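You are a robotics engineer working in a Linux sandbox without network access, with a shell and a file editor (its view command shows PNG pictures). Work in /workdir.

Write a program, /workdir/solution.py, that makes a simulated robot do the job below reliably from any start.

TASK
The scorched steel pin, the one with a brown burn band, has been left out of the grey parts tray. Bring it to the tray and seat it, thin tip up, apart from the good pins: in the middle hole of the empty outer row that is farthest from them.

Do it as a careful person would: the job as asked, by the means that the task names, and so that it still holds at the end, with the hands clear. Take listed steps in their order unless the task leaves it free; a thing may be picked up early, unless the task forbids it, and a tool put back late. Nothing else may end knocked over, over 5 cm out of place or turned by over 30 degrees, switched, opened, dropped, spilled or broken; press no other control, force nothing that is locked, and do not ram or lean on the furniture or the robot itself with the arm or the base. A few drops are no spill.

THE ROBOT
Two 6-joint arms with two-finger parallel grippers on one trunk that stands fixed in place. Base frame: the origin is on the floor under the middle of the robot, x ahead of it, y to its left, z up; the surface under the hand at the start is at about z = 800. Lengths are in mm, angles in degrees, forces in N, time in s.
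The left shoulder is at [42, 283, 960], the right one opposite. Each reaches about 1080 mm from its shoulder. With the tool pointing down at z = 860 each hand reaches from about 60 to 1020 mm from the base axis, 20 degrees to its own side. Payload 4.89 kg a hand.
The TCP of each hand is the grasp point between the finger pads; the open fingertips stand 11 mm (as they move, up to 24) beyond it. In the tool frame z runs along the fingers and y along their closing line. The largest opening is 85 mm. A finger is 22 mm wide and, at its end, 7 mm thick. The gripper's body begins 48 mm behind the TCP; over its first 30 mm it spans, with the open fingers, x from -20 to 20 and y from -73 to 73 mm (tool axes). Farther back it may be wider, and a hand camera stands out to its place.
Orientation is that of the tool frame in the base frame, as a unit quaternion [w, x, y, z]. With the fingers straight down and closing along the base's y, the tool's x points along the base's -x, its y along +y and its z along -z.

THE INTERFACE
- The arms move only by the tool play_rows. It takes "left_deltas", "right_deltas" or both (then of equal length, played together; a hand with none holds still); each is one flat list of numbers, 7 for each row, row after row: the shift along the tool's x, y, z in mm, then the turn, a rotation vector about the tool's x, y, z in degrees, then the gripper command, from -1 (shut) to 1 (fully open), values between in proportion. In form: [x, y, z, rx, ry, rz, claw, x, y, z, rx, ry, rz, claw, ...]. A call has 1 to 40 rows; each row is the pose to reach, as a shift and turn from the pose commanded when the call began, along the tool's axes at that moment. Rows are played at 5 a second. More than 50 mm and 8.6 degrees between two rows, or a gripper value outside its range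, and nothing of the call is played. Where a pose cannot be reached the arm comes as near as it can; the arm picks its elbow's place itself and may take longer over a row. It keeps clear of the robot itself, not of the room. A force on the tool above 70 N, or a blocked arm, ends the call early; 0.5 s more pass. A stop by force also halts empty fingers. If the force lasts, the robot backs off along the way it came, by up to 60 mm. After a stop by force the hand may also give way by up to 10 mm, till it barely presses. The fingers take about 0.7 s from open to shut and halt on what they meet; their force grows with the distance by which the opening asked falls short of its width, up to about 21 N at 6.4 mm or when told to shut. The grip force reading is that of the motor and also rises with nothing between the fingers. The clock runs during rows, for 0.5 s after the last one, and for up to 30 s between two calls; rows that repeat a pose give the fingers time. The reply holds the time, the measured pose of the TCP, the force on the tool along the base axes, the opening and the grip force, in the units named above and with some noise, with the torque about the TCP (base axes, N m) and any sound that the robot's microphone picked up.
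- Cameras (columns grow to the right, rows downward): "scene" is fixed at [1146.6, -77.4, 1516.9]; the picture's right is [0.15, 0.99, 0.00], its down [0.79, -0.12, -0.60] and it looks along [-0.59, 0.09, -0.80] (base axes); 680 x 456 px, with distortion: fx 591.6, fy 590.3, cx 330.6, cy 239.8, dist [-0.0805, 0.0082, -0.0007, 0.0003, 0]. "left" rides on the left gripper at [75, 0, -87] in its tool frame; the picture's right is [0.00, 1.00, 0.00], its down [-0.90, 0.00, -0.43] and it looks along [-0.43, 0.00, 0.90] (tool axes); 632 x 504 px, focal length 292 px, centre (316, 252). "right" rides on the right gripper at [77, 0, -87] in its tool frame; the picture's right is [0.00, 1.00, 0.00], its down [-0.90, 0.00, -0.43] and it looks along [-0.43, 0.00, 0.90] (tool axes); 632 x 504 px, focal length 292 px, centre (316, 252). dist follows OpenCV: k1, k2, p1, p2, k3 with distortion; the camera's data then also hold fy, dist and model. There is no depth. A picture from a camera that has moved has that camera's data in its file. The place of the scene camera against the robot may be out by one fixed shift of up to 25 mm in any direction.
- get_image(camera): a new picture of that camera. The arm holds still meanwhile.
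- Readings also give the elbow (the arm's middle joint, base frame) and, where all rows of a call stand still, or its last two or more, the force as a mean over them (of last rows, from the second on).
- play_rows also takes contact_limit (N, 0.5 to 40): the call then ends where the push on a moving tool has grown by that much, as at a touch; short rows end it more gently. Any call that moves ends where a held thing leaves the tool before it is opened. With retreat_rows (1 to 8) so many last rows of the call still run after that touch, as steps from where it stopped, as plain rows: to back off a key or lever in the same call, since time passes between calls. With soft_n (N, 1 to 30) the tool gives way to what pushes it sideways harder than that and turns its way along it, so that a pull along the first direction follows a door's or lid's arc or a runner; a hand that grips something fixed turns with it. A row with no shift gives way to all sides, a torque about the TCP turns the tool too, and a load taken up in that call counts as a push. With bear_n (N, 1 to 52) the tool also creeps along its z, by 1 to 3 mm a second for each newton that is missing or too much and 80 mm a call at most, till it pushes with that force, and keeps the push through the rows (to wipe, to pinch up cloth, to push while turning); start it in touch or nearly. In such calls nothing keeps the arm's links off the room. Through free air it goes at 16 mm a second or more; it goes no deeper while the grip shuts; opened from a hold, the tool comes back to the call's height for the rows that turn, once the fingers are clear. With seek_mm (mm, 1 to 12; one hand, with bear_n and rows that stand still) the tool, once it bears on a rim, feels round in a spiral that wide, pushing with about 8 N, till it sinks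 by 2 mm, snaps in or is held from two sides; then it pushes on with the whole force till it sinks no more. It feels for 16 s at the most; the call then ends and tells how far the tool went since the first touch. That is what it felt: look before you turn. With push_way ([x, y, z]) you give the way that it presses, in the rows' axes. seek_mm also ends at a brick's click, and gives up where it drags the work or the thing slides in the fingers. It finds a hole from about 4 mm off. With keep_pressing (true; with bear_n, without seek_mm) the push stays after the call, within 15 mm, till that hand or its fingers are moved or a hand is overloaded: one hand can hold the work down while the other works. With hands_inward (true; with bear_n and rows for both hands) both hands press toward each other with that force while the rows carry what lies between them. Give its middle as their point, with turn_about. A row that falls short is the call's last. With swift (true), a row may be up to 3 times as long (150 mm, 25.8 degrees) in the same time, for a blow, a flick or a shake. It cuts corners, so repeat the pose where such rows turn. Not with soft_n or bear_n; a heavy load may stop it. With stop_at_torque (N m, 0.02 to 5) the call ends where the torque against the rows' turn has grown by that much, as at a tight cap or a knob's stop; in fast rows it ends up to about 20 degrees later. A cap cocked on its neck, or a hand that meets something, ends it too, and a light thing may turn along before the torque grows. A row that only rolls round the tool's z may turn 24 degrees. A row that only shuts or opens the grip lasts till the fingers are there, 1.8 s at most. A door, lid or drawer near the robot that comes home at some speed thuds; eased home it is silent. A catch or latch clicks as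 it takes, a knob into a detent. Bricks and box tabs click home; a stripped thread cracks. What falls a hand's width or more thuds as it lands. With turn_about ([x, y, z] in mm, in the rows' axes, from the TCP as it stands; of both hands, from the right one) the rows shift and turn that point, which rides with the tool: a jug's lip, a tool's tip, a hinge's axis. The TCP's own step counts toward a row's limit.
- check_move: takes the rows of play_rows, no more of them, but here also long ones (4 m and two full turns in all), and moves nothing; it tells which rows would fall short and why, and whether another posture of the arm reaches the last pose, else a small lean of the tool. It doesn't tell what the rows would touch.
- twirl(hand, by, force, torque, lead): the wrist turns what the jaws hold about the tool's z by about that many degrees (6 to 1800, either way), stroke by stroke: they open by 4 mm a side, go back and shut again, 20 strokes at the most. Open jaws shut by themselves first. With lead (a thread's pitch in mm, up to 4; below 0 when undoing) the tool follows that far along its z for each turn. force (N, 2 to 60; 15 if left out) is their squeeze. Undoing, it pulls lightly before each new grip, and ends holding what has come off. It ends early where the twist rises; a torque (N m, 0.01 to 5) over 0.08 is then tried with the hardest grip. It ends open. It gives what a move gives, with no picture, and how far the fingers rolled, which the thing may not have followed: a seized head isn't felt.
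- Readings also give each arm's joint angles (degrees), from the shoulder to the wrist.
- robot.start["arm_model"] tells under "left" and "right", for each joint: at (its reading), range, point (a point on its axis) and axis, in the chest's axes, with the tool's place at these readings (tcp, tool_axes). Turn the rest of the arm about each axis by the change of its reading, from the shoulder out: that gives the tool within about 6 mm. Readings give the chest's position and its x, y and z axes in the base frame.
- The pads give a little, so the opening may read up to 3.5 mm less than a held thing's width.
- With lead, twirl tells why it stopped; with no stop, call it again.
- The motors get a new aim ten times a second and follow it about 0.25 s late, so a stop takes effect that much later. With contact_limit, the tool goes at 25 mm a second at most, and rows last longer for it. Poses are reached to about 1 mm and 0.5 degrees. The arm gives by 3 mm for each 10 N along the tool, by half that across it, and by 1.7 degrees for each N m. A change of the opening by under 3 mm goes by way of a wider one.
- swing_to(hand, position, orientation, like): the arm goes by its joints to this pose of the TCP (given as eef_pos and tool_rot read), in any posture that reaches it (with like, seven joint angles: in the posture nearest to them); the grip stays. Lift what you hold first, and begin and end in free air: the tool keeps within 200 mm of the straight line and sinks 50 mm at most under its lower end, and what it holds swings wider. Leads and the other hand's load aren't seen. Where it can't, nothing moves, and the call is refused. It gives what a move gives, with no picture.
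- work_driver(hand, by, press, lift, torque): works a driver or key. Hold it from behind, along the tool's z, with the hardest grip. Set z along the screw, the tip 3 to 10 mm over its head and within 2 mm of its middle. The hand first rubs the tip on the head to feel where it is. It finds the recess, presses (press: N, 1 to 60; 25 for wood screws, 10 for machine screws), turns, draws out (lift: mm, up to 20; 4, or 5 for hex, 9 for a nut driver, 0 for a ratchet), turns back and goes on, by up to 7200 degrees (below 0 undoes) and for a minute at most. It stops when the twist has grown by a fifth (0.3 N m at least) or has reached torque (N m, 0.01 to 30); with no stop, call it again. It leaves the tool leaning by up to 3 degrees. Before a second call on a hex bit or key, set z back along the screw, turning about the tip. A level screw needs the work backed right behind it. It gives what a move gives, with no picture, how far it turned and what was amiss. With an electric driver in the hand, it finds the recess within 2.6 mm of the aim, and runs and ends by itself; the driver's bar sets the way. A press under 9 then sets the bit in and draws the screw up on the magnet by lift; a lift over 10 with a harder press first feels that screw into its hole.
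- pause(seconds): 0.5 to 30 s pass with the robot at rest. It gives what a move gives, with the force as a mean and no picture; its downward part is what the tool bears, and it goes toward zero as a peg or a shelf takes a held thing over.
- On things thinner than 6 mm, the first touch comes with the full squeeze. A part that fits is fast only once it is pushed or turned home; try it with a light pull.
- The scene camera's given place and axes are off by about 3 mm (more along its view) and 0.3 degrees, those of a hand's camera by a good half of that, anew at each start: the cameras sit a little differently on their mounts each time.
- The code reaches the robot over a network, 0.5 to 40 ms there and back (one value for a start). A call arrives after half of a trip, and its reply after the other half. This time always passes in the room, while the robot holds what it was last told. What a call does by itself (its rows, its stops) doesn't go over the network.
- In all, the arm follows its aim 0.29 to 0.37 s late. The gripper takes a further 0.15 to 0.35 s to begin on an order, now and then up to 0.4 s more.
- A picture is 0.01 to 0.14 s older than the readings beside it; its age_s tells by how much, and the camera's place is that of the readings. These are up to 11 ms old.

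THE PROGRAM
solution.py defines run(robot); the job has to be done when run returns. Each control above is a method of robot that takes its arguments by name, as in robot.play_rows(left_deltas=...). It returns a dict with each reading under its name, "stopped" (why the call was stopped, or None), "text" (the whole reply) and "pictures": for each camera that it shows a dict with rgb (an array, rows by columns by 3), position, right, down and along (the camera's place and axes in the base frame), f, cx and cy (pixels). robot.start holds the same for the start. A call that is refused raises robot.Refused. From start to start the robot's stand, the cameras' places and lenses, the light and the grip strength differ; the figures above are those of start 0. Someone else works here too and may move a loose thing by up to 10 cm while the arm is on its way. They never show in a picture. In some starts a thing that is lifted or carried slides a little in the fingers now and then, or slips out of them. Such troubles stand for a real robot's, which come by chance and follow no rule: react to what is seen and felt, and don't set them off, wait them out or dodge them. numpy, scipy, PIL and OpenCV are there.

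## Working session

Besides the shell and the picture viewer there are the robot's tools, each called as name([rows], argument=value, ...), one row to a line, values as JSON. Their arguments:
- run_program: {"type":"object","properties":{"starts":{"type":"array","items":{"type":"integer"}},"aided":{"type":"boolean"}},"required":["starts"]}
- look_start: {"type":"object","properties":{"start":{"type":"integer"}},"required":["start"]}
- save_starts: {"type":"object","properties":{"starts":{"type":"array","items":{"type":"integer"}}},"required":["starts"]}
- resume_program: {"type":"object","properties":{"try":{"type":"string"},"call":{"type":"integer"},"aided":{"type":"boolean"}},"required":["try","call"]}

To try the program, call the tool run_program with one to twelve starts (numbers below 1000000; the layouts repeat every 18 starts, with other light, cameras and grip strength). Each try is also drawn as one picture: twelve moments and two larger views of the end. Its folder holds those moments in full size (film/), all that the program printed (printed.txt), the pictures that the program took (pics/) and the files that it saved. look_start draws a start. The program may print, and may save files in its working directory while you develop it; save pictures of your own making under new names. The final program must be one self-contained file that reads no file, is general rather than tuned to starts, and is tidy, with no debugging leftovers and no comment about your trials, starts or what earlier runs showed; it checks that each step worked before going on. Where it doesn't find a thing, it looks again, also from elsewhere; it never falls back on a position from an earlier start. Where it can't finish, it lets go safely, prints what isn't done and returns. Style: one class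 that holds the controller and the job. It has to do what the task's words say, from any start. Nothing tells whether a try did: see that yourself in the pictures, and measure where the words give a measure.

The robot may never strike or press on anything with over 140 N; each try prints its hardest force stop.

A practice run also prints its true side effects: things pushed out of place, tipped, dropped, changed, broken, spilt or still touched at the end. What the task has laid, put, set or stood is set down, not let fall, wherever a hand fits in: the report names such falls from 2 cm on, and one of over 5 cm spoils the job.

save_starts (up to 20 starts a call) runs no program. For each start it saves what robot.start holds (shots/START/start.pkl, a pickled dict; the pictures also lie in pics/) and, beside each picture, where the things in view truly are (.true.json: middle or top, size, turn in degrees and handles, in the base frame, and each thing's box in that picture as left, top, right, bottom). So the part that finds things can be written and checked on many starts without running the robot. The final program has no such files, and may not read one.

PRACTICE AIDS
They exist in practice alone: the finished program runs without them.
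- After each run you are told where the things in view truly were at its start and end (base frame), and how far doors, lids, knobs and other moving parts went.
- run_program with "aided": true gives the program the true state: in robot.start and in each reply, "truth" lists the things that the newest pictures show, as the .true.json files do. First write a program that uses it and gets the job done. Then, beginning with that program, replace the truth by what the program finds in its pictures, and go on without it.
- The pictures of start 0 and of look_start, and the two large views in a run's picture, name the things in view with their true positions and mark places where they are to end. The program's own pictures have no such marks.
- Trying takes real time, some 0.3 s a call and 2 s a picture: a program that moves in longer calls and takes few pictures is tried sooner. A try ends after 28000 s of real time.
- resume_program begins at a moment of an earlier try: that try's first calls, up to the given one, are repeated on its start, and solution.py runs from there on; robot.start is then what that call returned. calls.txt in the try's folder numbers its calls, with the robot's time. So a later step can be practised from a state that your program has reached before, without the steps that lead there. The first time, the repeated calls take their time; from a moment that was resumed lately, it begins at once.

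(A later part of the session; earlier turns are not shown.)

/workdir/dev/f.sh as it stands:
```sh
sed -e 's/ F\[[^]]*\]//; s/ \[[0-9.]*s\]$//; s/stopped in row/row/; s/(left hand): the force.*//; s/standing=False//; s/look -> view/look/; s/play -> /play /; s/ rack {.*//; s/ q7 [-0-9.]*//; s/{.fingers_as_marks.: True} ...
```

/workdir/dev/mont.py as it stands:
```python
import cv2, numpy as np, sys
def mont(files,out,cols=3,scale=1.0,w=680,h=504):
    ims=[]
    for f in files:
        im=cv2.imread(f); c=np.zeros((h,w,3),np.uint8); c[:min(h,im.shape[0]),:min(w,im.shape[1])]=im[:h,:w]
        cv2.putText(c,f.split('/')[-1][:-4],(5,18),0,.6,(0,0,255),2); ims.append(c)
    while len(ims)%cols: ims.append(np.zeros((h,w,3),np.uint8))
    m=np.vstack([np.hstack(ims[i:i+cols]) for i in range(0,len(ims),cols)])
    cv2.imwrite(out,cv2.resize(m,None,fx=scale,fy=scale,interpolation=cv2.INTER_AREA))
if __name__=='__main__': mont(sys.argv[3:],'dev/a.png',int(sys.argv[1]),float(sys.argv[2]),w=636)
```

run_program(starts=[312,313,314,315,316,317,318,319,320,321,322,323])

```text
start 312: the program ran to its end; ended at 56 s after 29 calls; force stops 0; side effects: none; picture: runs/015_start312/film.png
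truly, at the start (base frame, mm): scorched pin middle [798.0, 150.0, 806.0], turned -90.0 degrees; tray front row centre hole top [875.0, -126.0, 823.0], turned -89.0 degrees; pin rack middle [765.0, 270.0, 812.0], turned -90.0 degrees
truly, at the end (base frame, mm): scorched pin middle [875.0, -127.0, 855.0], turned 26.0 degrees; tray front row centre hole top [875.0, -126.0, 823.0], turned -89.0 degrees; parts tray middle [1002.0, -119.0, 820.0], turned -89.0 degrees; steel pin middle [1065.0, -62.0, 855.0], turned 78.0 degrees; steel pin middle [1065.0, -82.0, 855.0], turned 115.0 degrees; steel pin middle [1065.0, -42.0, 855.0], turned 41.0 degrees; steel pin middle [1066.0, -103.0, 855.0], turned 152.0 degrees; steel pin middle [1064.0, -21.0, 855.0], turned 4.0 degrees; steel pin middle [1066.0, -123.0, 855.0], turned -171.0 degrees; steel pin middle [1067.0, -143.0, 855.0], turned -134.0 degrees; steel pin middle [1097.0, -61.0, 855.0], turned 68.0 degrees; steel pin middle [1097.0, -82.0, 855.0], turned 105.0 degrees; steel pin middle [1097.0, -41.0, 855.0], turned 31.0 degrees; steel pin middle [1098.0, -102.0, 855.0], turned 142.0 degrees; steel pin middle [1096.0, -21.0, 855.0], turned -6.0 degrees; steel pin middle [1098.0, -122.0, 855.0], turned 179.0 degrees
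The scorched pin is seated, tip up, in the middle of the outer row.

start 313: the program ran to its end; ended at 59 s after 30 calls; force stops 0; side effects: none; picture: runs/015_start313/film.png
truly, at the start (base frame, mm): scorched pin middle [848.0, 100.0, 806.0], turned -90.0 degrees; tray front row centre hole top [925.0, -176.0, 823.0], turned -89.0 degrees; sponge middle [470.0, -640.0, 816.0]; pin rack middle [815.0, 220.0, 812.0], turned -90.0 degrees
truly, at the end (base frame, mm): scorched pin middle [925.0, -176.0, 855.0], turned 23.0 degrees; tray front row centre hole top [925.0, -176.0, 823.0], turned -89.0 degrees; parts tray middle [1052.0, -169.0, 820.0], turned -89.0 degrees; pin rack middle [815.0, 220.0, 812.0], turned -90.0 degrees; steel pin middle [1115.0, -112.0, 855.0], turned 78.0 degrees; steel pin middle [1115.0, -132.0, 855.0], turned 115.0 degrees; steel pin middle [1115.0, -92.0, 855.0], turned 41.0 degrees; steel pin middle [1116.0, -153.0, 855.0], turned 152.0 degrees; steel pin middle [1114.0, -71.0, 855.0], turned 4.0 degrees; steel pin middle [1116.0, -173.0, 855.0], turned -171.0 degrees; sponge middle [470.0, -640.0, 816.0]; steel pin middle [1116.0, -193.0, 855.0], turned -134.0 degrees; steel pin middle [1147.0, -111.0, 855.0], turned 68.0 degrees; steel pin middle [1147.0, -132.0, 855.0], turned 105.0 degrees; steel pin middle [1148.0, -152.0, 855.0], turned 142.0 degrees; steel pin middle [1148.0, -172.0, 855.0], turned 179.0 degrees
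truly, parts that move: trigger lock turns from 0 (shut) to 30 (open) degrees: -0 at the start, -0 to -0 on the way, -0 at the end; wash gun trigger turns from 0 (shut) to 14 (open) degrees: -0 at the start, -0 to -0 on the way, -0 at the end
The scorched pin is seated, tip up, in the middle of the outer row.

start 314: the program ran to its end; ended at 62 s after 32 calls; force stops 0; side effects: none; picture: runs/015_start314/film.png
truly, at the start (base frame, mm): scorched pin middle [848.0, 150.0, 806.0], turned -90.0 degrees; tray front row centre hole top [925.0, -126.0, 823.0], turned -89.0 degrees; pin rack middle [815.0, 270.0, 812.0], turned -90.0 degrees
truly, at the end (base frame, mm): scorched pin middle [925.0, -126.0, 855.0], turned 25.0 degrees; tray front row centre hole top [925.0, -126.0, 823.0], turned -89.0 degrees; parts tray middle [1052.0, -119.0, 820.0], turned -89.0 degrees; pin rack middle [815.0, 270.0, 812.0], turned -90.0 degrees; steel pin middle [1115.0, -62.0, 855.0], turned 78.0 degrees; steel pin middle [1115.0, -82.0, 855.0], turned 115.0 degrees; steel pin middle [1115.0, -42.0, 855.0], turned 41.0 degrees; steel pin middle [1116.0, -103.0, 855.0], turned 152.0 degrees; steel pin middle [1114.0, -21.0, 855.0], turned 4.0 degrees; steel pin middle [1116.0, -123.0, 855.0], turned -171.0 degrees; steel pin middle [1117.0, -143.0, 855.0], turned -134.0 degrees; steel pin middle [1147.0, -61.0, 855.0], turned 68.0 degrees; steel pin middle [1147.0, -82.0, 855.0], turned 105.0 degrees; steel pin middle [1148.0, -102.0, 855.0], turned 142.0 degrees; steel pin middle [1148.0, -122.0, 855.0], turned 179.0 degrees; steel pin middle [1148.0, -143.0, 855.0], turned -144.0 degrees
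The scorched pin is seated, tip up, in the middle of the outer row.

start 315: the program ran to its end; ended at 57 s after 26 calls; force stops 0; side effects: none; picture: runs/015_start315/film.png
truly, at the start (base frame, mm): scorched pin middle [797.0, 150.0, 806.0], turned -90.0 degrees; tray front row centre hole top [875.0, -126.0, 823.0], turned -89.0 degrees; pin rack middle [765.0, 270.0, 812.0], turned -90.0 degrees
truly, at the end (base frame, mm): scorched pin middle [876.0, -125.0, 855.0], turned 26.0 degrees; tray front row centre hole top [875.0, -126.0, 823.0], turned -89.0 degrees; parts tray middle [1003.0, -118.0, 820.0], turned -89.0 degrees; steel pin middle [1065.0, -62.0, 855.0], turned 78.0 degrees; steel pin middle [1065.0, -82.0, 855.0], turned 115.0 degrees; steel pin middle [1065.0, -41.0, 855.0], turned 41.0 degrees; steel pin middle [1066.0, -102.0, 855.0], turned 152.0 degrees; steel pin middle [1064.0, -21.0, 855.0], turned 4.0 degrees; steel pin middle [1066.0, -123.0, 855.0], turned -171.0 degrees; steel pin middle [1067.0, -143.0, 855.0], turned -134.0 degrees; steel pin middle [1097.0, -61.0, 855.0], turned 68.0 degrees; steel pin middle [1097.0, -81.0, 855.0], turned 105.0 degrees; steel pin middle [1097.0, -41.0, 855.0], turned 31.0 degrees; steel pin middle [1098.0, -102.0, 855.0], turned 142.0 degrees; steel pin middle [1096.0, -21.0, 855.0], turned -6.0 degrees; steel pin middle [1098.0, -122.0, 855.0], turned 179.0 degrees
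The scorched pin is seated, tip up, in the middle of the outer row.

start 316: the program ran to its end; ended at 156 s after 69 calls; force stops 0; side effects: none; picture: runs/015_start316/film.png
truly, at the start (base frame, mm): scorched pin middle [848.0, 100.0, 806.0], turned -90.0 degrees; tray front row centre hole top [925.0, -176.0, 823.0], turned -89.0 degrees; pin rack middle [815.0, 220.0, 812.0], turned -90.0 degrees; trigger lock middle [1021.0, -398.0, 1209.0], turned to -0.0 degrees (shut 0.0, open 30.0); wash gun trigger middle [1015.0, -398.0, 1241.0], turned to -0.0 degrees (shut 0.0, open 14.0); sponge middle [470.0, -640.0, 816.0]; wash gun middle [1024.0, -399.0, 1263.0], turned -91.0 degrees
truly, at the end (base frame, mm): scorched pin middle [925.0, -176.0, 855.0], turned 59.0 degrees; tray front row centre hole top [925.0, -176.0, 823.0], turned -89.0 degrees; parts tray middle [1052.0, -169.0, 820.0], turned -89.0 degrees; pin rack middle [815.0, 220.0, 812.0], turned -90.0 degrees; steel pin middle [1115.0, -112.0, 855.0], turned 78.0 degrees; steel pin middle [1115.0, -132.0, 855.0], turned 115.0 degrees; steel pin middle [1115.0, -92.0, 855.0], turned 41.0 degrees; steel pin middle [1116.0, -153.0, 855.0], turned 152.0 degrees; steel pin middle [1114.0, -71.0, 855.0], turned 4.0 degrees; spray bottle trigger middle [487.0, -746.0, 1025.0], turned to -0.0 degrees (shut 0.0, open 20.0); steel pin middle [1116.0, -173.0, 855.0], turned -171.0 degrees; steel pin middle [1116.0, -193.0, 855.0], turned -134.0 degrees; sponge middle [470.0, -640.0, 816.0]; steel pin middle [1147.0, -111.0, 855.0], turned 68.0 degrees; steel pin middle [1147.0, -132.0, 855.0], turned 105.0 degrees; steel pin middle [1147.0, -91.0, 855.0], turned 31.0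 degrees
truly, parts that move: trigger lock turns from 0 (shut) to 30 (open) degrees: -0 at the start, -0 to -0 on the way, -0 at the end; wash gun trigger turns from 0 (shut) to 14 (open) degrees: -0 at the start, -0 to -0 on the way, -0 at the end; spray bottle trigger turns from 0 (shut) to 20 (open) degrees: -0 at the start, -0 to -0 on the way, -0 at the end
Setback: the pin is no longer where it was seen
Setback: the pin slipped out of the fingers
Setback: the pin slipped out of the fingers
Setback: stopped in row 1 (left hand): the held thing left the tool; the commanded pose is now the measured one
The scorched pin is seated, tip up, in the middle of the outer row.

start 317: the program ran to its end; ended at 62 s after 32 calls; force stops 0; side effects: none; picture: runs/015_start317/film.png
truly, at the start (base frame, mm): scorched pin middle [848.0, 150.0, 806.0], turned -90.0 degrees; tray front row centre hole top [925.0, -126.0, 823.0], turned -89.0 degrees; sponge middle [470.0, -590.0, 816.0]
truly, at the end (base frame, mm): scorched pin middle [925.0, -126.0, 855.0], turned -103.0 degrees; tray front row centre hole top [925.0, -126.0, 823.0], turned -89.0 degrees; parts tray middle [1052.0, -119.0, 820.0], turned -89.0 degrees; pin rack middle [815.0, 270.0, 812.0], turned -90.0 degrees; steel pin middle [1115.0, -62.0, 855.0], turned 78.0 degrees; steel pin middle [1115.0, -82.0, 855.0], turned 115.0 degrees; steel pin middle [1115.0, -42.0, 855.0], turned 41.0 degrees; steel pin middle [1116.0, -103.0, 855.0], turned 152.0 degrees; steel pin middle [1114.0, -21.0, 855.0], turned 4.0 degrees; steel pin middle [1116.0, -123.0, 855.0], turned -171.0 degrees; steel pin middle [1117.0, -143.0, 855.0], turned -134.0 degrees; sponge middle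 [470.0, -590.0, 816.0]; steel pin middle [1147.0, -61.0, 855.0], turned 68.0 degrees; steel pin middle [1147.0, -82.0, 855.0], turned 105.0 degrees; steel pin middle [1147.0, -41.0, 855.0], turned 31.0 degrees; steel pin middle [1148.0, -102.0, 855.0], turned 142.0 degrees
The scorched pin is seated, tip up, in the middle of the outer row.

start 318: the program ran to its end; ended at 64 s after 35 calls; force stops 0; side effects: none; picture: runs/015_start318/film.png
truly, at the start (base frame, mm): scorched pin middle [798.0, 150.0, 806.0], turned -90.0 degrees; tray front row centre hole top [875.0, -126.0, 823.0], turned -89.0 degrees; pin rack middle [765.0, 270.0, 812.0], turned -90.0 degrees
truly, at the end (base frame, mm): scorched pin middle [875.0, -126.0, 855.0], turned 24.0 degrees; tray front row centre hole top [875.0, -126.0, 823.0], turned -89.0 degrees; parts tray middle [1002.0, -119.0, 820.0], turned -89.0 degrees; steel pin middle [1065.0, -62.0, 855.0], turned 78.0 degrees; steel pin middle [1065.0, -82.0, 855.0], turned 115.0 degrees; steel pin middle [1065.0, -42.0, 855.0], turned 41.0 degrees; steel pin middle [1066.0, -103.0, 855.0], turned 152.0 degrees; steel pin middle [1064.0, -21.0, 855.0], turned 4.0 degrees; steel pin middle [1066.0, -123.0, 855.0], turned -171.0 degrees; steel pin middle [1067.0, -143.0, 855.0], turned -134.0 degrees; steel pin middle [1097.0, -61.0, 855.0], turned 68.0 degrees; steel pin middle [1097.0, -82.0, 855.0], turned 105.0 degrees; steel pin middle [1097.0, -41.0, 855.0], turned 31.0 degrees; steel pin middle [1098.0, -102.0, 855.0], turned 142.0 degrees; steel pin middle [1096.0, -21.0, 855.0], turned -6.0 degrees; steel pin middle [1098.0, -122.0, 855.0], turned 179.0 degrees
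The scorched pin is seated, tip up, in the middle of the outer row.

start 319: the program ran to its end; ended at 58 s after 30 calls; force stops 0; side effects: none; picture: runs/015_start319/film.png
truly, at the start (base frame, mm): scorched pin middle [848.0, 100.0, 806.0], turned -90.0 degrees; tray front row centre hole top [925.0, -176.0, 823.0], turned -89.0 degrees; pin rack middle [815.0, 220.0, 812.0], turned -90.0 degrees
truly, at the end (base frame, mm): scorched pin middle [925.0, -176.0, 855.0], turned 28.0 degrees; tray front row centre hole top [925.0, -176.0, 823.0], turned -89.0 degrees; parts tray middle [1052.0, -169.0, 820.0], turned -89.0 degrees; steel pin middle [1115.0, -112.0, 855.0], turned 78.0 degrees; steel pin middle [1115.0, -132.0, 855.0], turned 115.0 degrees; steel pin middle [1115.0, -92.0, 855.0], turned 41.0 degrees; pin rack middle [815.0, 220.0, 812.0], turned -90.0 degrees; steel pin middle [1116.0, -153.0, 855.0], turned 152.0 degrees; steel pin middle [1114.0, -71.0, 855.0], turned 4.0 degrees; steel pin middle [1116.0, -173.0, 855.0], turned -171.0 degrees; steel pin middle [1116.0, -193.0, 855.0], turned -134.0 degrees; steel pin middle [1147.0, -111.0, 855.0], turned 68.0 degrees; steel pin middle [1147.0, -132.0, 855.0], turned 105.0 degrees; steel pin middle [1147.0, -91.0, 855.0], turned 31.0 degrees; steel pin middle [1148.0, -152.0, 855.0], turned 142.0 degrees; steel pin middle [1146.0, -71.0, 855.0], turned -6.0 degrees
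The scorched pin is seated, tip up, in the middle of the outer row.

start 320: the program ran to its end; ended at 63 s after 32 calls; force stops 0; side effects: none; picture: runs/015_start320/film.png
truly, at the start (base frame, mm): scorched pin middle [848.0, 150.0, 806.0], turned -90.0 degrees; tray front row centre hole top [925.0, -126.0, 823.0], turned -89.0 degrees; pin rack middle [815.0, 270.0, 812.0], turned -90.0 degrees
truly, at the end (base frame, mm): scorched pin middle [926.0, -127.0, 855.0], turned 25.0 degrees; tray front row centre hole top [925.0, -126.0, 823.0], turned -89.0 degrees; parts tray middle [1052.0, -119.0, 820.0], turned -89.0 degrees; pin rack middle [815.0, 270.0, 812.0], turned -90.0 degrees; steel pin middle [1115.0, -62.0, 855.0], turned 78.0 degrees; steel pin middle [1115.0, -82.0, 855.0], turned 115.0 degrees; steel pin middle [1115.0, -42.0, 855.0], turned 41.0 degrees; steel pin middle [1116.0, -103.0, 855.0], turned 152.0 degrees; steel pin middle [1114.0, -21.0, 855.0], turned 4.0 degrees; steel pin middle [1116.0, -123.0, 855.0], turned -171.0 degrees; steel pin middle [1117.0, -143.0, 855.0], turned -134.0 degrees; sponge middle [470.0, -590.0, 816.0]; steel pin middle [1147.0, -61.0, 855.0], turned 68.0 degrees; steel pin middle [1147.0, -82.0, 855.0], turned 105.0 degrees; steel pin middle [1148.0, -102.0, 855.0], turned 142.0 degrees; steel pin middle [1148.0, -122.0, 855.0], turned 179.0 degrees
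The scorched pin is seated, tip up, in the middle of the outer row.

start 321: the program ran to its end; ended at 93 s after 45 calls; force stops 0; side effects: none; picture: runs/015_start321/film.png
truly, at the start (base frame, mm): scorched pin middle [848.0, 150.0, 806.0], turned -90.0 degrees; tray front row centre hole top [925.0, -126.0, 823.0], turned -89.0 degrees; pin rack middle [815.0, 270.0, 812.0], turned -90.0 degrees; sponge middle [470.0, -590.0, 816.0]; spray bottle trigger middle [487.0, -696.0, 1025.0], turned to -0.0 degrees (shut 0.0, open 20.0)
truly, at the end (base frame, mm): scorched pin middle [926.0, -126.0, 855.0], turned -48.0 degrees; tray front row centre hole top [925.0, -126.0, 823.0], turned -89.0 degrees; parts tray middle [1052.0, -119.0, 820.0], turned -89.0 degrees; pin rack middle [815.0, 270.0, 812.0], turned -90.0 degrees; steel pin middle [1115.0, -62.0, 855.0], turned 78.0 degrees; steel pin middle [1115.0, -82.0, 855.0], turned 115.0 degrees; steel pin middle [1115.0, -42.0, 855.0], turned 41.0 degrees; steel pin middle [1116.0, -103.0, 855.0], turned 152.0 degrees; steel pin middle [1114.0, -21.0, 855.0], turned 4.0 degrees; steel pin middle [1116.0, -123.0, 855.0], turned -171.0 degrees; steel pin middle [1117.0, -143.0, 855.0], turned -134.0 degrees; sponge middle [470.0, -590.0, 816.0]; steel pin middle [1147.0, -61.0, 855.0], turned 68.0 degrees; steel pin middle [1147.0, -82.0, 855.0], turned 105.0 degrees; steel pin middle [1147.0, -41.0, 855.0], turned 31.0 degrees; steel pin middle [1148.0, -102.0, 855.0], turned 142.0 degrees
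truly, parts that move: spray bottle trigger turns from 0 (shut) to 20 (open) degrees: -0 at the start, -0 to -0 on the way, -0 at the end
Setback: the pin slipped out of the fingers
The scorched pin is seated, tip up, in the middle of the outer row.

start 322: the program ran to its end; ended at 89 s after 47 calls; force stops 0; side effects: none; picture: runs/015_start322/film.png
truly, at the start (base frame, mm): scorched pin middle [848.0, 150.0, 806.0], turned -90.0 degrees; tray front row centre hole top [925.0, -126.0, 823.0], turned -89.0 degrees; pin rack middle [815.0, 270.0, 812.0], turned -90.0 degrees
truly, at the end (base frame, mm): scorched pin middle [926.0, -126.0, 855.0], turned 18.0 degrees; tray front row centre hole top [925.0, -126.0, 823.0], turned -89.0 degrees; parts tray middle [1052.0, -119.0, 820.0], turned -89.0 degrees; pin rack middle [815.0, 270.0, 812.0], turned -90.0 degrees; steel pin middle [1115.0, -62.0, 855.0], turned 78.0 degrees; steel pin middle [1115.0, -82.0, 855.0], turned 115.0 degrees; steel pin middle [1115.0, -42.0, 855.0], turned 41.0 degrees; steel pin middle [1116.0, -103.0, 855.0], turned 152.0 degrees; steel pin middle [1114.0, -21.0, 855.0], turned 4.0 degrees; steel pin middle [1116.0, -123.0, 855.0], turned -171.0 degrees; steel pin middle [1117.0, -143.0, 855.0], turned -134.0 degrees; steel pin middle [1147.0, -61.0, 855.0], turned 68.0 degrees; steel pin middle [1147.0, -82.0, 855.0], turned 105.0 degrees; steel pin middle [1147.0, -41.0, 855.0], turned 31.0 degrees; steel pin middle [1148.0, -102.0, 855.0], turned 142.0 degrees; steel pin middle [1146.0, -21.0, 855.0], turned -6.0 degrees
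Setback: the pin slipped out of the fingers
The scorched pin is seated, tip up, in the middle of the outer row.

start 323: the program ran to its end; ended at 138 s after 70 calls; force stops 0; side effects: none; picture: runs/015_start323/film.png
truly, at the start (base frame, mm): scorched pin middle [848.0, 150.0, 806.0], turned -90.0 degrees; tray front row centre hole top [925.0, -126.0, 823.0], turned -89.0 degrees; pin rack middle [815.0, 270.0, 812.0], turned -90.0 degrees
truly, at the end (base frame, mm): scorched pin middle [925.0, -126.0, 855.0], turned 129.0 degrees; tray front row centre hole top [925.0, -126.0, 823.0], turned -89.0 degrees; parts tray middle [1052.0, -119.0, 820.0], turned -89.0 degrees; pin rack middle [815.0, 270.0, 812.0], turned -90.0 degrees; steel pin middle [1115.0, -62.0, 855.0], turned 78.0 degrees; steel pin middle [1115.0, -82.0, 855.0], turned 115.0 degrees; steel pin middle [1115.0, -42.0, 855.0], turned 41.0 degrees; steel pin middle [1116.0, -103.0, 855.0], turned 152.0 degrees; steel pin middle [1114.0, -21.0, 855.0], turned 4.0 degrees; steel pin middle [1116.0, -123.0, 855.0], turned -171.0 degrees; steel pin middle [1117.0, -143.0, 855.0], turned -134.0 degrees; sponge middle [470.0, -590.0, 816.0]; steel pin middle [1147.0, -61.0, 855.0], turned 68.0 degrees; steel pin middle [1147.0, -82.0, 855.0], turned 105.0 degrees; steel pin middle [1148.0, -102.0, 855.0], turned 142.0 degrees; steel pin middle [1148.0, -122.0, 855.0], turned 179.0 degrees
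Setback: the pin slipped out of the fingers
Setback: the pin slipped out of the fingers
The scorched pin is seated, tip up, in the middle of the outer row.
```

```bash
cd /workdir && cat runs/015_start316/log.txt | grep -v "update_tray\|fit_held" | sh dev/f.sh
```

```text
2.2 play False n=1 rows=6 {} at [537.4, 159.2, 1082.1] w85.1 
3.4 play False n=2 rows=2 {} at [537.4, 159.3, 1082.2] w85.1 
7.8 play False n=3 rows=18 {} at [859.5, -91.0, 989.0] w85.1 
7.8 look () {} n=4 w=85.1 shifts= 
7.8 spot_tray -> {origin=[923.8,-177.9,839.0] yaw=0.90 first_filled_row=6} 
7.8 find_tray -> None {origin=[923.8,-177.9,839.0] yaw=0.90 first_filled_row=6}
7.8 spot_pin -> {foot=[878.1,95.6,806.0] axis=[-1.0,0.0,0.0] match=0.8153707 } 
11.8 play False n=5 rows=10 {} at [869.2, 95.9, 919.9] w85.1 
11.8 look () {} n=6 w=85.1 shifts= 
11.8 spot_pin -> {foot=[879.1,97.9,806.0] axis=[-1.0,0.0,0.0] match=0.8258458 } 
11.8 choose_grip -> {place=[837.2,98.0,827.3] along=36.50 width=12.00 opening=32.00 for_seating=True rank=0} 
16.5 play False n=7 rows=11 {} at [837.4, 99.6, 869.2] w31.5 
16.5 look () M n=8 w=31.5 shifts=['[-3.5,-1.2]'] 
16.5 spot_pin -> None 
19.3 play False n=9 rows=5 {} at [837.4, 99.6, 869.2] w31.5 
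21.2 play False n=10 rows=6 {} at [837.2, 99.6, 918.4] w31.5 
24.2 play False n=11 rows=11 {} at [863.2, 99.1, 938.0] w84.9 
24.2 look () {} n=12 w=84.9 shifts= 
24.2 spot_pin -> {foot=[935.2,176.8,806.0] axis=[-0.95,-0.3,0.0] match=0.8860901 } 
27.8 play False n=13 rows=6 {} at [927.2, 167.4, 918.0] w84.9 
27.8 look () {} n=14 w=84.9 shifts= 
27.8 spot_pin -> {foot=[934.7,176.9,806.0] axis=[-0.95,-0.3,0.0] match=0.82533175 } 
27.8 choose_grip -> {place=[894.8,164.4,827.3] along=36.50 width=12.00 opening=32.00 for_seating=True rank=0} 
32.2 play False n=15 rows=11 {} at [894.9, 163.2, 869.3] w32.1 
32.2 look () M n=16 w=32.1 shifts=['[-3.5,-1.2]', '[-4.1,-2.5]'] 
32.2 spot_pin -> {foot=[933.5,176.8,806.0] axis=[-0.95,-0.31,0.0] match=0.86076754 } 
32.2 choose_grip -> {place=[893.6,164.0,827.3] along=36.50 width=12.00 opening=32.00 for_seating=True rank=0} 
35.1 play False n=17 rows=2 {} at [893.6, 164.0, 869.6] w32.1 
37.7 play False n=18 rows=9 {'contact_limit': 4} at [893.3, 164.1, 832.0] w32.1 
40.3 play True n=19 rows=18 {'contact_limit': 3} at [893.7, 164.7, 825.9] w32.1 row 11 
41.5 play False n=20 rows=2 {} at [893.4, 163.7, 827.5] w32.1 
41.5 look () M n=21 w=32.1 shifts=['[-3.5,-1.2]', '[-4.1,-2.5]'] 
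41.5 close_in -> {foot=[932.8,176.1,806.2] axis=[-0.95,-0.3,0.0] match=0.80323434 } 
44.3 play False n=22 rows=5 {} at [893.4, 163.9, 827.4] w12.1 
46.0 play False n=23 rows=5 {} at [893.2, 164.1, 852.0] w12.1 
50.6 play !! the pin slipped out of the fingers
50.6 turn_upright !! the pin slipped out of the fingers
52.8 play False n=25 rows=5 {} at [824.8, -54.1, 856.2] w22.1 
54.7 play False n=26 rows=6 {} at [824.1, -53.6, 906.9] w22.1 
59.7 play False n=27 rows=20 {} at [819.2, -73.4, 932.3] w85.3 
59.7 look () {} n=28 w=85.3 shifts= 
59.7 spot_pin -> {foot=[889.4,-15.4,806.0] axis=[-0.49,-0.87,0.0] match=0.77337503 } 
62.9 play False n=29 rows=5 {} at [867.2, -44.4, 920.8] w85.3 
62.9 look () {} n=30 w=85.3 shifts= 
62.9 spot_pin -> {foot=[891.6,-17.2,806.0] axis=[-0.54,-0.84,-0.0] match=0.7737937 } 
62.9 choose_grip -> {place=[867.3,-40.3,817.5] along=32.50 width=65.00 opening=76.00 for_seating=False rank=133} 
75.9 play False n=31 rows=8 {} at [868.5, -40.0, 859.1] w76.4 
75.9 look () M n=32 w=76.4 shifts=['[-4.1,-2.5]', '[-4.1,-1.0]'] 
75.9 spot_pin -> {foot=[891.6,-17.0,806.0] axis=[-0.53,-0.85,0.0] match=0.80500937 } 
75.9 choose_grip -> {place=[867.4,-40.1,817.5] along=32.50 width=65.00 opening=76.00 for_seating=False rank=133} 
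84.5 play False n=33 rows=2 {} at [867.2, -40.5, 860.3] w76.4 
87.0 play False n=34 rows=9 {'contact_limit': 4} at [867.4, -39.9, 822.8] w76.4 
89.5 play True n=35 rows=19 {'contact_limit': 3} at [867.6, -40.3, 816.4] w76.4 row 10 
90.7 play False n=36 rows=2 {} at [867.7, -40.4, 820.7] w76.4 
90.7 look () M n=37 w=76.4 shifts=['[-4.1,-1.0]', '[-4.4,-2.0]'] 
92.3 play False n=38 rows=2 {} at [864.5, -39.7, 820.6] w76.4 
93.4 play False n=39 rows=2 {} at [865.0, -38.8, 820.9] w76.4 
93.4 close_in -> {foot=[889.9,-16.6,809.0] axis=[-0.57,-0.82,0.0] match=0.700218 } 
95.8 play False n=40 rows=5 {} at [865.0, -38.7, 821.2] w64.8 
97.5 play False n=41 rows=5 {} at [864.7, -38.6, 845.4] w64.8 
101.3 play !! the pin slipped out of the fingers
101.3 lay_down !! the pin slipped out of the fingers
102.0 play !! row 1 (left hand): the held thing left the tool; the commanded pose is now the measured one
106.7 play False n=44 rows=19 {} at [832.8, 60.1, 931.7] w85.4 
106.7 look () {} n=45 w=85.4 shifts= 
106.7 spot_pin -> {foot=[849.4,52.4,806.0] axis=[-1.0,0.06,0.0] match=0.8207363 } 
106.7 choose_grip -> {place=[807.6,55.0,827.3] along=36.50 width=12.00 opening=32.00 for_seating=True rank=0} 
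111.4 play False n=46 rows=11 {} at [807.3, 54.4, 869.1] w31.4 
111.4 look () M n=47 w=31.4 shifts=['[-4.4,-2.0]', '[-2.8,-2.2]'] 
111.4 spot_pin -> {foot=[848.2,50.6,806.0] axis=[-1.0,0.09,0.0] match=0.8099502 } 
111.4 choose_grip -> {place=[806.5,54.3,827.3] along=36.50 width=12.00 opening=32.00 for_seating=True rank=0} 
114.0 play False n=48 rows=2 {} at [807.4, 54.2, 869.7] w31.4 
115.1 play False n=49 rows=2 {} at [806.2, 54.7, 868.4] w31.4 
117.7 play False n=50 rows=9 {'contact_limit': 4} at [806.1, 54.7, 832.9] w31.4 
120.3 play True n=51 rows=19 {'contact_limit': 3} at [806.6, 54.1, 825.8] w31.7 row 11 
121.5 play False n=52 rows=2 {} at [806.8, 54.1, 827.8] w31.6 
121.5 look () M n=53 w=31.6 shifts=['[-2.8,-2.2]', '[-3.8,-2.0]'] 
123.0 play False n=54 rows=2 {} at [806.3, 54.4, 827.5] w31.6 
124.2 play False n=55 rows=2 {} at [805.6, 53.5, 827.8] w31.6 
124.2 close_in -> {foot=[847.8,49.9,806.2] axis=[-1.0,0.09,0.0] match=0.7854601 } 
126.5 play False n=56 rows=5 {} at [805.6, 53.5, 827.9] w11.7 
128.2 play False n=57 rows=5 {} at [805.9, 52.8, 853.3] w11.7 
134.4 play False n=58 rows=26 {} at [809.1, -96.6, 855.8] w11.7 
134.4 turn_upright -> None 
134.4 look () {} n=59 w=11.7 shifts= 
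134.4 measure_held_pin -> None {foot=[-27.2,1.4,40.6] axis=[0.86,-0.0,-0.5] width=11.70} foot-goal [-105.6,60.5,-27.3]
138.4 play False n=60 rows=10 {} at [914.4, -158.0, 894.4] w11.7 
138.4 look () {} n=61 w=11.7 shifts= 
138.4 measure_held_pin -> None {foot=[-28.9,1.4,41.5] axis=[0.87,-0.01,-0.5] width=11.70} foot-goal [-0.5,-1.8,9.9]
140.7 play False n=62 rows=2 {} at [915.6, -156.2, 891.3] w11.7 
140.7 look () {} n=63 w=11.7 shifts= 
140.7 measure_held_pin -> None {foot=[-29.1,1.5,41.8] axis=[0.87,-0.01,-0.5] width=11.70} foot-goal [0.5,-0.1,6.2]
140.7 line_up -> None {foot=[-29.1,1.5,41.8] axis=[0.87,-0.01,-0.5] width=11.70} foot-goal [0.5,-0.1,6.2]
147.1 play False n=64 rows=24 {'contact_limit': 6} at [915.3, -156.0, 868.3] w11.7 
147.1 insert -> None {foot=[-29.1,1.5,41.8] axis=[0.87,-0.01,-0.5] width=11.70} foot-goal [0.3,-0.0,-16.7]
149.9 play False n=65 rows=5 {} at [915.3, -156.0, 868.3] w31.7 
151.8 play False n=66 rows=6 {} at [901.4, -128.9, 885.5] w31.7 
153.2 play False n=67 rows=3 {} at [897.0, -120.6, 908.2] w31.7 
153.2 look () {} n=68 w=31.7 shifts= 
153.2 is_seated -> True 
155.8 play False n=69 rows=7 {} at [750.5, -120.6, 1002.3] w31.7 
```

View /workdir/runs/015_start316/film.png

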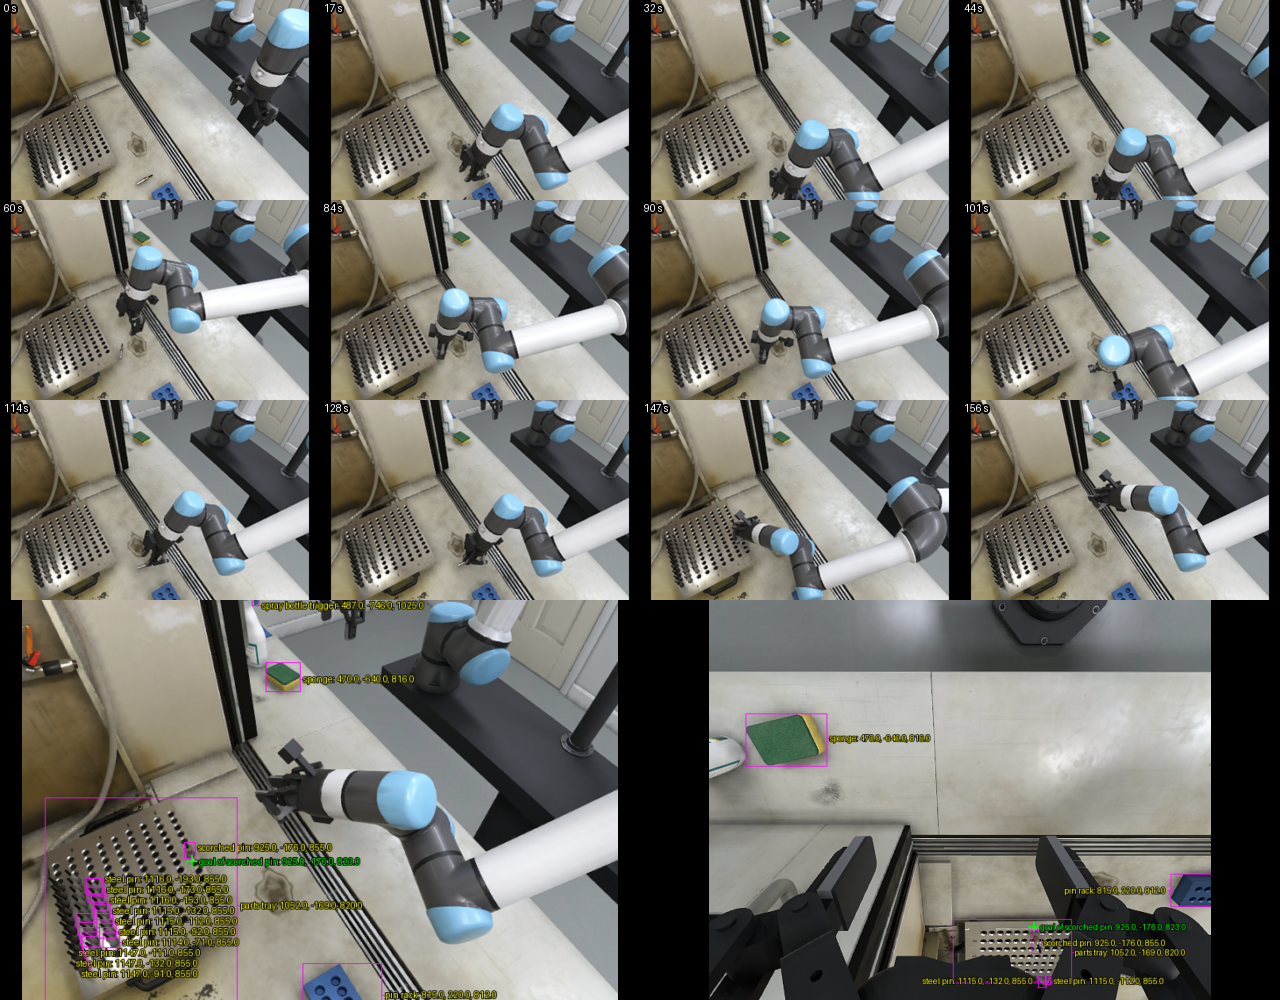

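```bash
cd /workdir && for s in 321 322 323; do echo == $s; cat runs/015_start$s/log.txt | grep -v "update_tray\|fit_held" | grep -v "play -> False" | sh dev/f.sh | grep -v "^[0-9.]* look" | cut -c1-140; done
```

```text
== 321
7.5 spot_tray -> {origin=[922.8,-126.5,837.1] yaw=1.04 first_filled_row=6} 
7.5 find_tray -> None {origin=[922.8,-126.5,837.1] yaw=1.04 first_filled_row=6}
7.5 spot_pin -> None 
7.5 spot_pin -> {foot=[876.3,145.7,806.0] axis=[-1.0,0.06,0.0] match=0.7949179 } 
13.0 spot_pin -> {foot=[877.0,148.6,806.0] axis=[-1.0,-0.0,0.0] match=0.8599695 } 
13.0 choose_grip -> {place=[835.2,148.6,827.3] along=36.50 width=12.00 opening=32.00 for_seating=True rank=0} 
17.7 spot_pin -> {foot=[879.8,150.1,806.1] axis=[-1.0,-0.01,-0.0] match=0.8470997 } 
17.7 choose_grip -> {place=[837.9,149.8,827.3] along=36.50 width=12.00 opening=32.00 for_seating=True rank=0} 
25.5 play True n=11 rows=18 {'contact_limit': 3} at [837.8, 149.9, 825.9] w31.8 row 11 
28.2 close_in -> {foot=[878.2,150.0,806.4] axis=[-1.0,-0.01,-0.0] match=0.8068635 } 
35.9 play !! the pin slipped out of the fingers
35.9 turn_upright !! the pin slipped out of the fingers
43.6 spot_pin -> {foot=[891.5,-46.3,806.0] axis=[-0.97,-0.26,0.0] match=0.81027895 } 
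47.8 spot_pin -> {foot=[891.0,-48.6,806.0] axis=[-0.98,-0.22,-0.0] match=0.8134402 } 
47.8 choose_grip -> {place=[850.2,-57.9,827.3] along=36.50 width=12.00 opening=32.00 for_seating=True rank=0} 
50.8 spot_pin -> {foot=[889.7,-49.4,806.0] axis=[-0.98,-0.22,-0.0] match=0.7510439 } 
50.8 choose_grip -> {place=[848.8,-58.6,827.3] along=36.50 width=12.00 opening=32.00 for_seating=True rank=0} 
58.6 play True n=28 rows=19 {'contact_limit': 3} at [848.9, -58.3, 825.6] w32.3 row 11 
61.4 close_in -> {foot=[888.7,-49.3,806.1] axis=[-0.98,-0.22,-0.0] match=0.7272664 } 
71.0 turn_upright -> None 
71.0 measure_held_pin -> None {foot=[-26.7,0.1,39.6] axis=[0.87,0.0,-0.5] width=11.90} foot-goal [-107.7,57.5,-27.7]
74.5 measure_held_pin -> None {foot=[-26.2,-0.0,39.9] axis=[0.86,0.0,-0.51] width=11.90} foot-goal [-64.0,-2.8,17.2]
77.5 measure_held_pin -> None {foot=[-26.6,0.0,40.2] axis=[0.87,0.0,-0.5] width=11.90} foot-goal [0.4,0.7,10.6]
77.5 line_up -> None {foot=[-26.6,0.0,40.2] axis=[0.87,0.0,-0.5] width=11.90} foot-goal [0.4,0.7,10.6]
84.8 play True n=40 rows=28 {'contact_limit': 6} at [916.4, -105.4, 866.2] w11.9 row 28 
84.8 insert -> None {foot=[-26.6,0.0,40.2] axis=[0.87,0.0,-0.5] width=11.90} foot-goal [1.2,0.2,-15.0]
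90.3 is_seated -> True 
== 322
7.2 spot_tray -> {origin=[925.0,-126.9,836.0] yaw=1.16 first_filled_row=6} 
7.2 find_tray -> None {origin=[925.0,-126.9,836.0] yaw=1.16 first_filled_row=6}
7.2 spot_pin -> {foot=[874.5,150.7,806.0] axis=[-1.0,-0.01,0.0] match=0.7910379 } 
11.3 spot_pin -> {foot=[878.4,148.5,806.0] axis=[-1.0,0.0,0.0] match=0.79678434 } 
11.3 choose_grip -> {place=[836.5,148.6,827.3] along=36.50 width=12.00 opening=32.00 for_seating=True rank=0} 
15.9 spot_pin -> {foot=[880.1,150.0,806.0] axis=[-1.0,-0.01,0.0] match=0.852627 } 
15.9 choose_grip -> {place=[838.2,149.7,827.3] along=36.50 width=12.00 opening=32.00 for_seating=True rank=0} 
23.3 play True n=11 rows=18 {'contact_limit': 3} at [838.0, 149.6, 825.7] w32.8 row 10 
25.9 close_in -> {foot=[878.4,150.1,806.0] axis=[-1.0,-0.01,0.0] match=0.79466206 } 
32.8 play !! the pin slipped out of the fingers
32.8 turn_upright !! the pin slipped out of the fingers
40.3 spot_pin -> {foot=[880.5,45.8,806.0] axis=[-0.99,-0.17,0.0] match=0.7853612 } 
40.3 choose_grip -> {place=[839.2,38.7,827.3] along=36.50 width=12.00 opening=32.00 for_seating=True rank=0} 
44.8 spot_pin -> {foot=[878.8,45.8,806.0] axis=[-0.98,-0.18,0.0] match=0.77778554 } 
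44.8 choose_grip -> {place=[837.6,38.4,827.3] along=36.50 width=12.00 opening=32.00 for_seating=True rank=0} 
52.0 play True n=26 rows=18 {'contact_limit': 3} at [837.7, 38.7, 825.9] w32.4 row 9 
55.8 close_in -> {foot=[877.1,45.0,806.2] axis=[-0.99,-0.17,0.0] match=0.6884494 } 
65.0 turn_upright -> None 
65.0 measure_held_pin -> None {foot=[-27.4,0.4,41.2] axis=[0.85,0.0,-0.52] width=12.10} foot-goal [-106.9,57.2,-23.8]
68.2 measure_held_pin -> None {foot=[-27.5,0.2,41.5] axis=[0.85,0.0,-0.52] width=12.10} foot-goal [-64.5,-1.7,15.1]
71.4 measure_held_pin -> None {foot=[-29.5,0.1,41.8] axis=[0.87,0.01,-0.5] width=12.10} foot-goal [-0.1,0.5,8.3]
74.9 measure_held_pin -> None {foot=[-29.8,0.2,42.3] axis=[0.87,0.01,-0.49] width=12.10} foot-goal [0.5,-0.6,6.0]
74.9 line_up -> None {foot=[-29.8,0.2,42.3] axis=[0.87,0.01,-0.49] width=12.10} foot-goal [0.5,-0.6,6.0]
81.3 play True n=42 rows=24 {'contact_limit': 6} at [916.1, -106.0, 866.9] w12.1 row 23 
81.3 insert -> None {foot=[-29.8,0.2,42.3] axis=[0.87,0.01,-0.49] width=12.10} foot-goal [0.9,-0.1,-15.6]
86.6 is_seated -> True 
== 323
8.3 spot_tray -> {origin=[924.0,-125.1,838.1] yaw=1.03 first_filled_row=6} 
8.3 find_tray -> None {origin=[924.0,-125.1,838.1] yaw=1.03 first_filled_row=6} rack None
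8.3 spot_pin -> {foot=[874.8,151.0,806.0] axis=[-1.0,0.0,0.0] match=0.8600315 } 
12.4 spot_pin -> {foot=[878.6,149.9,806.0] axis=[-1.0,0.0,-0.0] match=0.82363397 } 
12.4 choose_grip -> {place=[836.7,150.1,827.3] along=36.50 width=12.00 opening=32.00 for_seating=True rank=0} 
17.2 spot_pin -> {foot=[840.4,121.9,806.0] axis=[-0.96,-0.27,-0.0] match=0.8267712 } 
17.2 choose_grip -> {place=[800.0,110.8,827.3] along=36.50 width=12.00 opening=32.00 for_seating=True rank=0} 
20.3 spot_pin -> {foot=[840.5,121.3,806.0] axis=[-0.96,-0.26,0.0] match=0.8547554 } 
20.3 choose_grip -> {place=[800.1,110.3,827.3] along=36.50 width=12.00 opening=32.00 for_seating=True rank=0} 
26.4 play True n=12 rows=18 {'contact_limit': 3} at [801.1, 110.2, 825.9] w31.5 row 10 
28.9 close_in -> {foot=[839.5,121.1,806.2] axis=[-0.97,-0.26,0.0] match=0.8066748 } 
37.8 play !! the pin slipped out of the fingers
37.8 turn_upright !! the pin slipped out of the fingers
47.1 spot_pin -> {foot=[838.2,-8.5,806.0] axis=[-0.34,-0.94,-0.0] match=0.8177694 } 
47.1 choose_grip -> {place=[830.7,-29.2,825.0] along=22.00 width=12.00 opening=32.00 for_seating=False rank=2} 
52.5 spot_pin -> {foot=[839.3,-8.1,806.0] axis=[-0.34,-0.94,-0.0] match=0.8638809 } 
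52.5 choose_grip -> {place=[831.8,-28.8,825.0] along=22.00 width=12.00 opening=32.00 for_seating=False rank=2} 
60.0 play True n=27 rows=19 {'contact_limit': 3} at [831.0, -29.1, 823.4] w32.4 row 9 
62.5 close_in -> {foot=[838.8,-8.3,806.2] axis=[-0.34,-0.94,-0.0] match=0.77345353 } 
69.6 play !! the pin slipped out of the fingers
69.6 lay_down !! the pin slipped out of the fingers
75.8 spot_pin -> {foot=[862.3,39.1,806.0] axis=[-0.84,-0.54,0.0] match=0.8403953 } 
79.2 spot_pin -> None 
83.3 spot_pin -> None 
83.3 spot_pin -> {foot=[842.7,33.2,806.0] axis=[-0.9,-0.44,0.0] match=0.6935675 } 
88.3 spot_pin -> {foot=[862.4,39.2,806.0] axis=[-0.84,-0.54,-0.0] match=0.8445265 } 
88.3 choose_grip -> {place=[827.3,16.4,827.3] along=36.50 width=12.00 opening=32.00 for_seating=True rank=0} 
92.8 spot_pin -> {foot=[861.8,38.7,806.0] axis=[-0.84,-0.54,0.0] match=0.8562277 } 
92.8 choose_grip -> {place=[826.7,15.9,827.3] along=36.50 width=12.00 opening=32.00 for_seating=True rank=0} 
100.4 play True n=49 rows=19 {'contact_limit': 3} at [826.7, 14.8, 825.7] w31.7 row 11 
105.0 close_in -> {foot=[861.5,38.4,806.0] axis=[-0.84,-0.54,0.0] match=0.76913047 } 
114.9 turn_upright -> None 
114.9 measure_held_pin -> None {foot=[-26.7,-0.7,39.2] axis=[0.86,-0.0,-0.51] width=12.10} foot-goal [-106.5,57.6,-26.2]
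118.9 measure_held_pin -> None {foot=[-27.3,-0.8,39.3] axis=[0.86,-0.0,-0.51] width=12.10} foot-goal [-0.3,1.2,11.8]
123.3 measure_held_pin -> None {foot=[-27.6,-0.6,39.3] axis=[0.86,-0.0,-0.51] width=12.10} foot-goal [0.2,0.4,7.4]
123.3 line_up -> None {foot=[-27.6,-0.6,39.3] axis=[0.86,-0.0,-0.51] width=12.10} foot-goal [0.2,0.4,7.4]
130.1 play True n=65 rows=25 {'contact_limit': 6} at [915.6, -107.2, 866.8] w11.5 row 25 
130.1 insert -> None {foot=[-27.6,-0.6,39.3] axis=[0.86,-0.0,-0.51] width=12.10} foot-goal [-0.2,0.1,-15.7]
135.2 is_seated -> True 
```

```bash
cd /workdir && grep " look " runs/015_start323/log.txt | sh dev/f.sh | sed -n 8,16p; cat dev/pic.py; ls runs/015_start323/pics | head -50
```

```text
61.0 look () M n=29 w=32.4 shifts=['[0.12,0.75]', '[0.0,0.25]'] 
75.8 look () {} n=37 w=84.9 shifts= 
79.2 look () {} n=39 w=84.9 shifts= 
83.3 look () {} n=41 w=84.9 shifts= 
83.3 look ('scene',) {} n=42 w=84.9 shifts= 
88.3 look () {} n=44 w=84.9 shifts= 
92.8 look () M n=46 w=31.7 shifts=['[0.0,0.25]', '[0.6,-1.2]'] 
101.5 look () M n=51 w=31.7 shifts=['[0.6,-1.2]', '[0.6,-1.8]'] 
114.9 look () {} n=58 w=12.1 shifts= 
import glob,re,sys
def pics(run):
    if '/' not in run: run='runs/'+run
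    log=open(run+'/log.txt').read().split('\n')
    looks=[l for l in log if ' look -> ' in l]
    P=sorted((p for p in glob.glob(run+'/pics/*.png') if not p.split('/')[-1].startswith('000')),key=lambda p:int(p.split('/')[-1].split('_')[0]))
    if any('staged' in l for l in log):
        k=sum(' look -> ' in l for l in log[:[i for i,l in enumerate(log) if 'staged' in l][0]]); P=P[:k]+P[k+3:]
    return {int(re.search(r' n=(\d+)',l).group(1)):p for p,l in zip(P,looks)}
if __name__=='__main__':
    for a in sys.argv[1:]:
        r,ns=a.split(':')
        for n in ns.split(','): print(pics(r)[int(n)])
000_left.json
000_left.png
000_right.json
000_right.png
000_scene.json
000_scene.png
005_left.json
005_left.png
007_left.json
007_left.png
010_left.json
010_left.png
012_left.json
012_left.png
017_left.json
017_left.png
028_left.json
028_left.png
031_left.json
031_left.png
037_left.json
037_left.png
047_left.json
047_left.png
050_left.json
050_left.png
052_left.json
052_left.png
053_scene.json
053_scene.png
055_left.json
055_left.png
058_left.json
058_left.png
064_left.json
064_left.png
073_left.json
073_left.png
075_left.json
075_left.png
080_left.json
080_left.png
086_left.json
086_left.png
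```

```bash
cd /workdir && python3 dev/mont.py 2 1 $(python3 dev/pic.py 015_start323:37,39,41,44)
```

```text
(no output)
```

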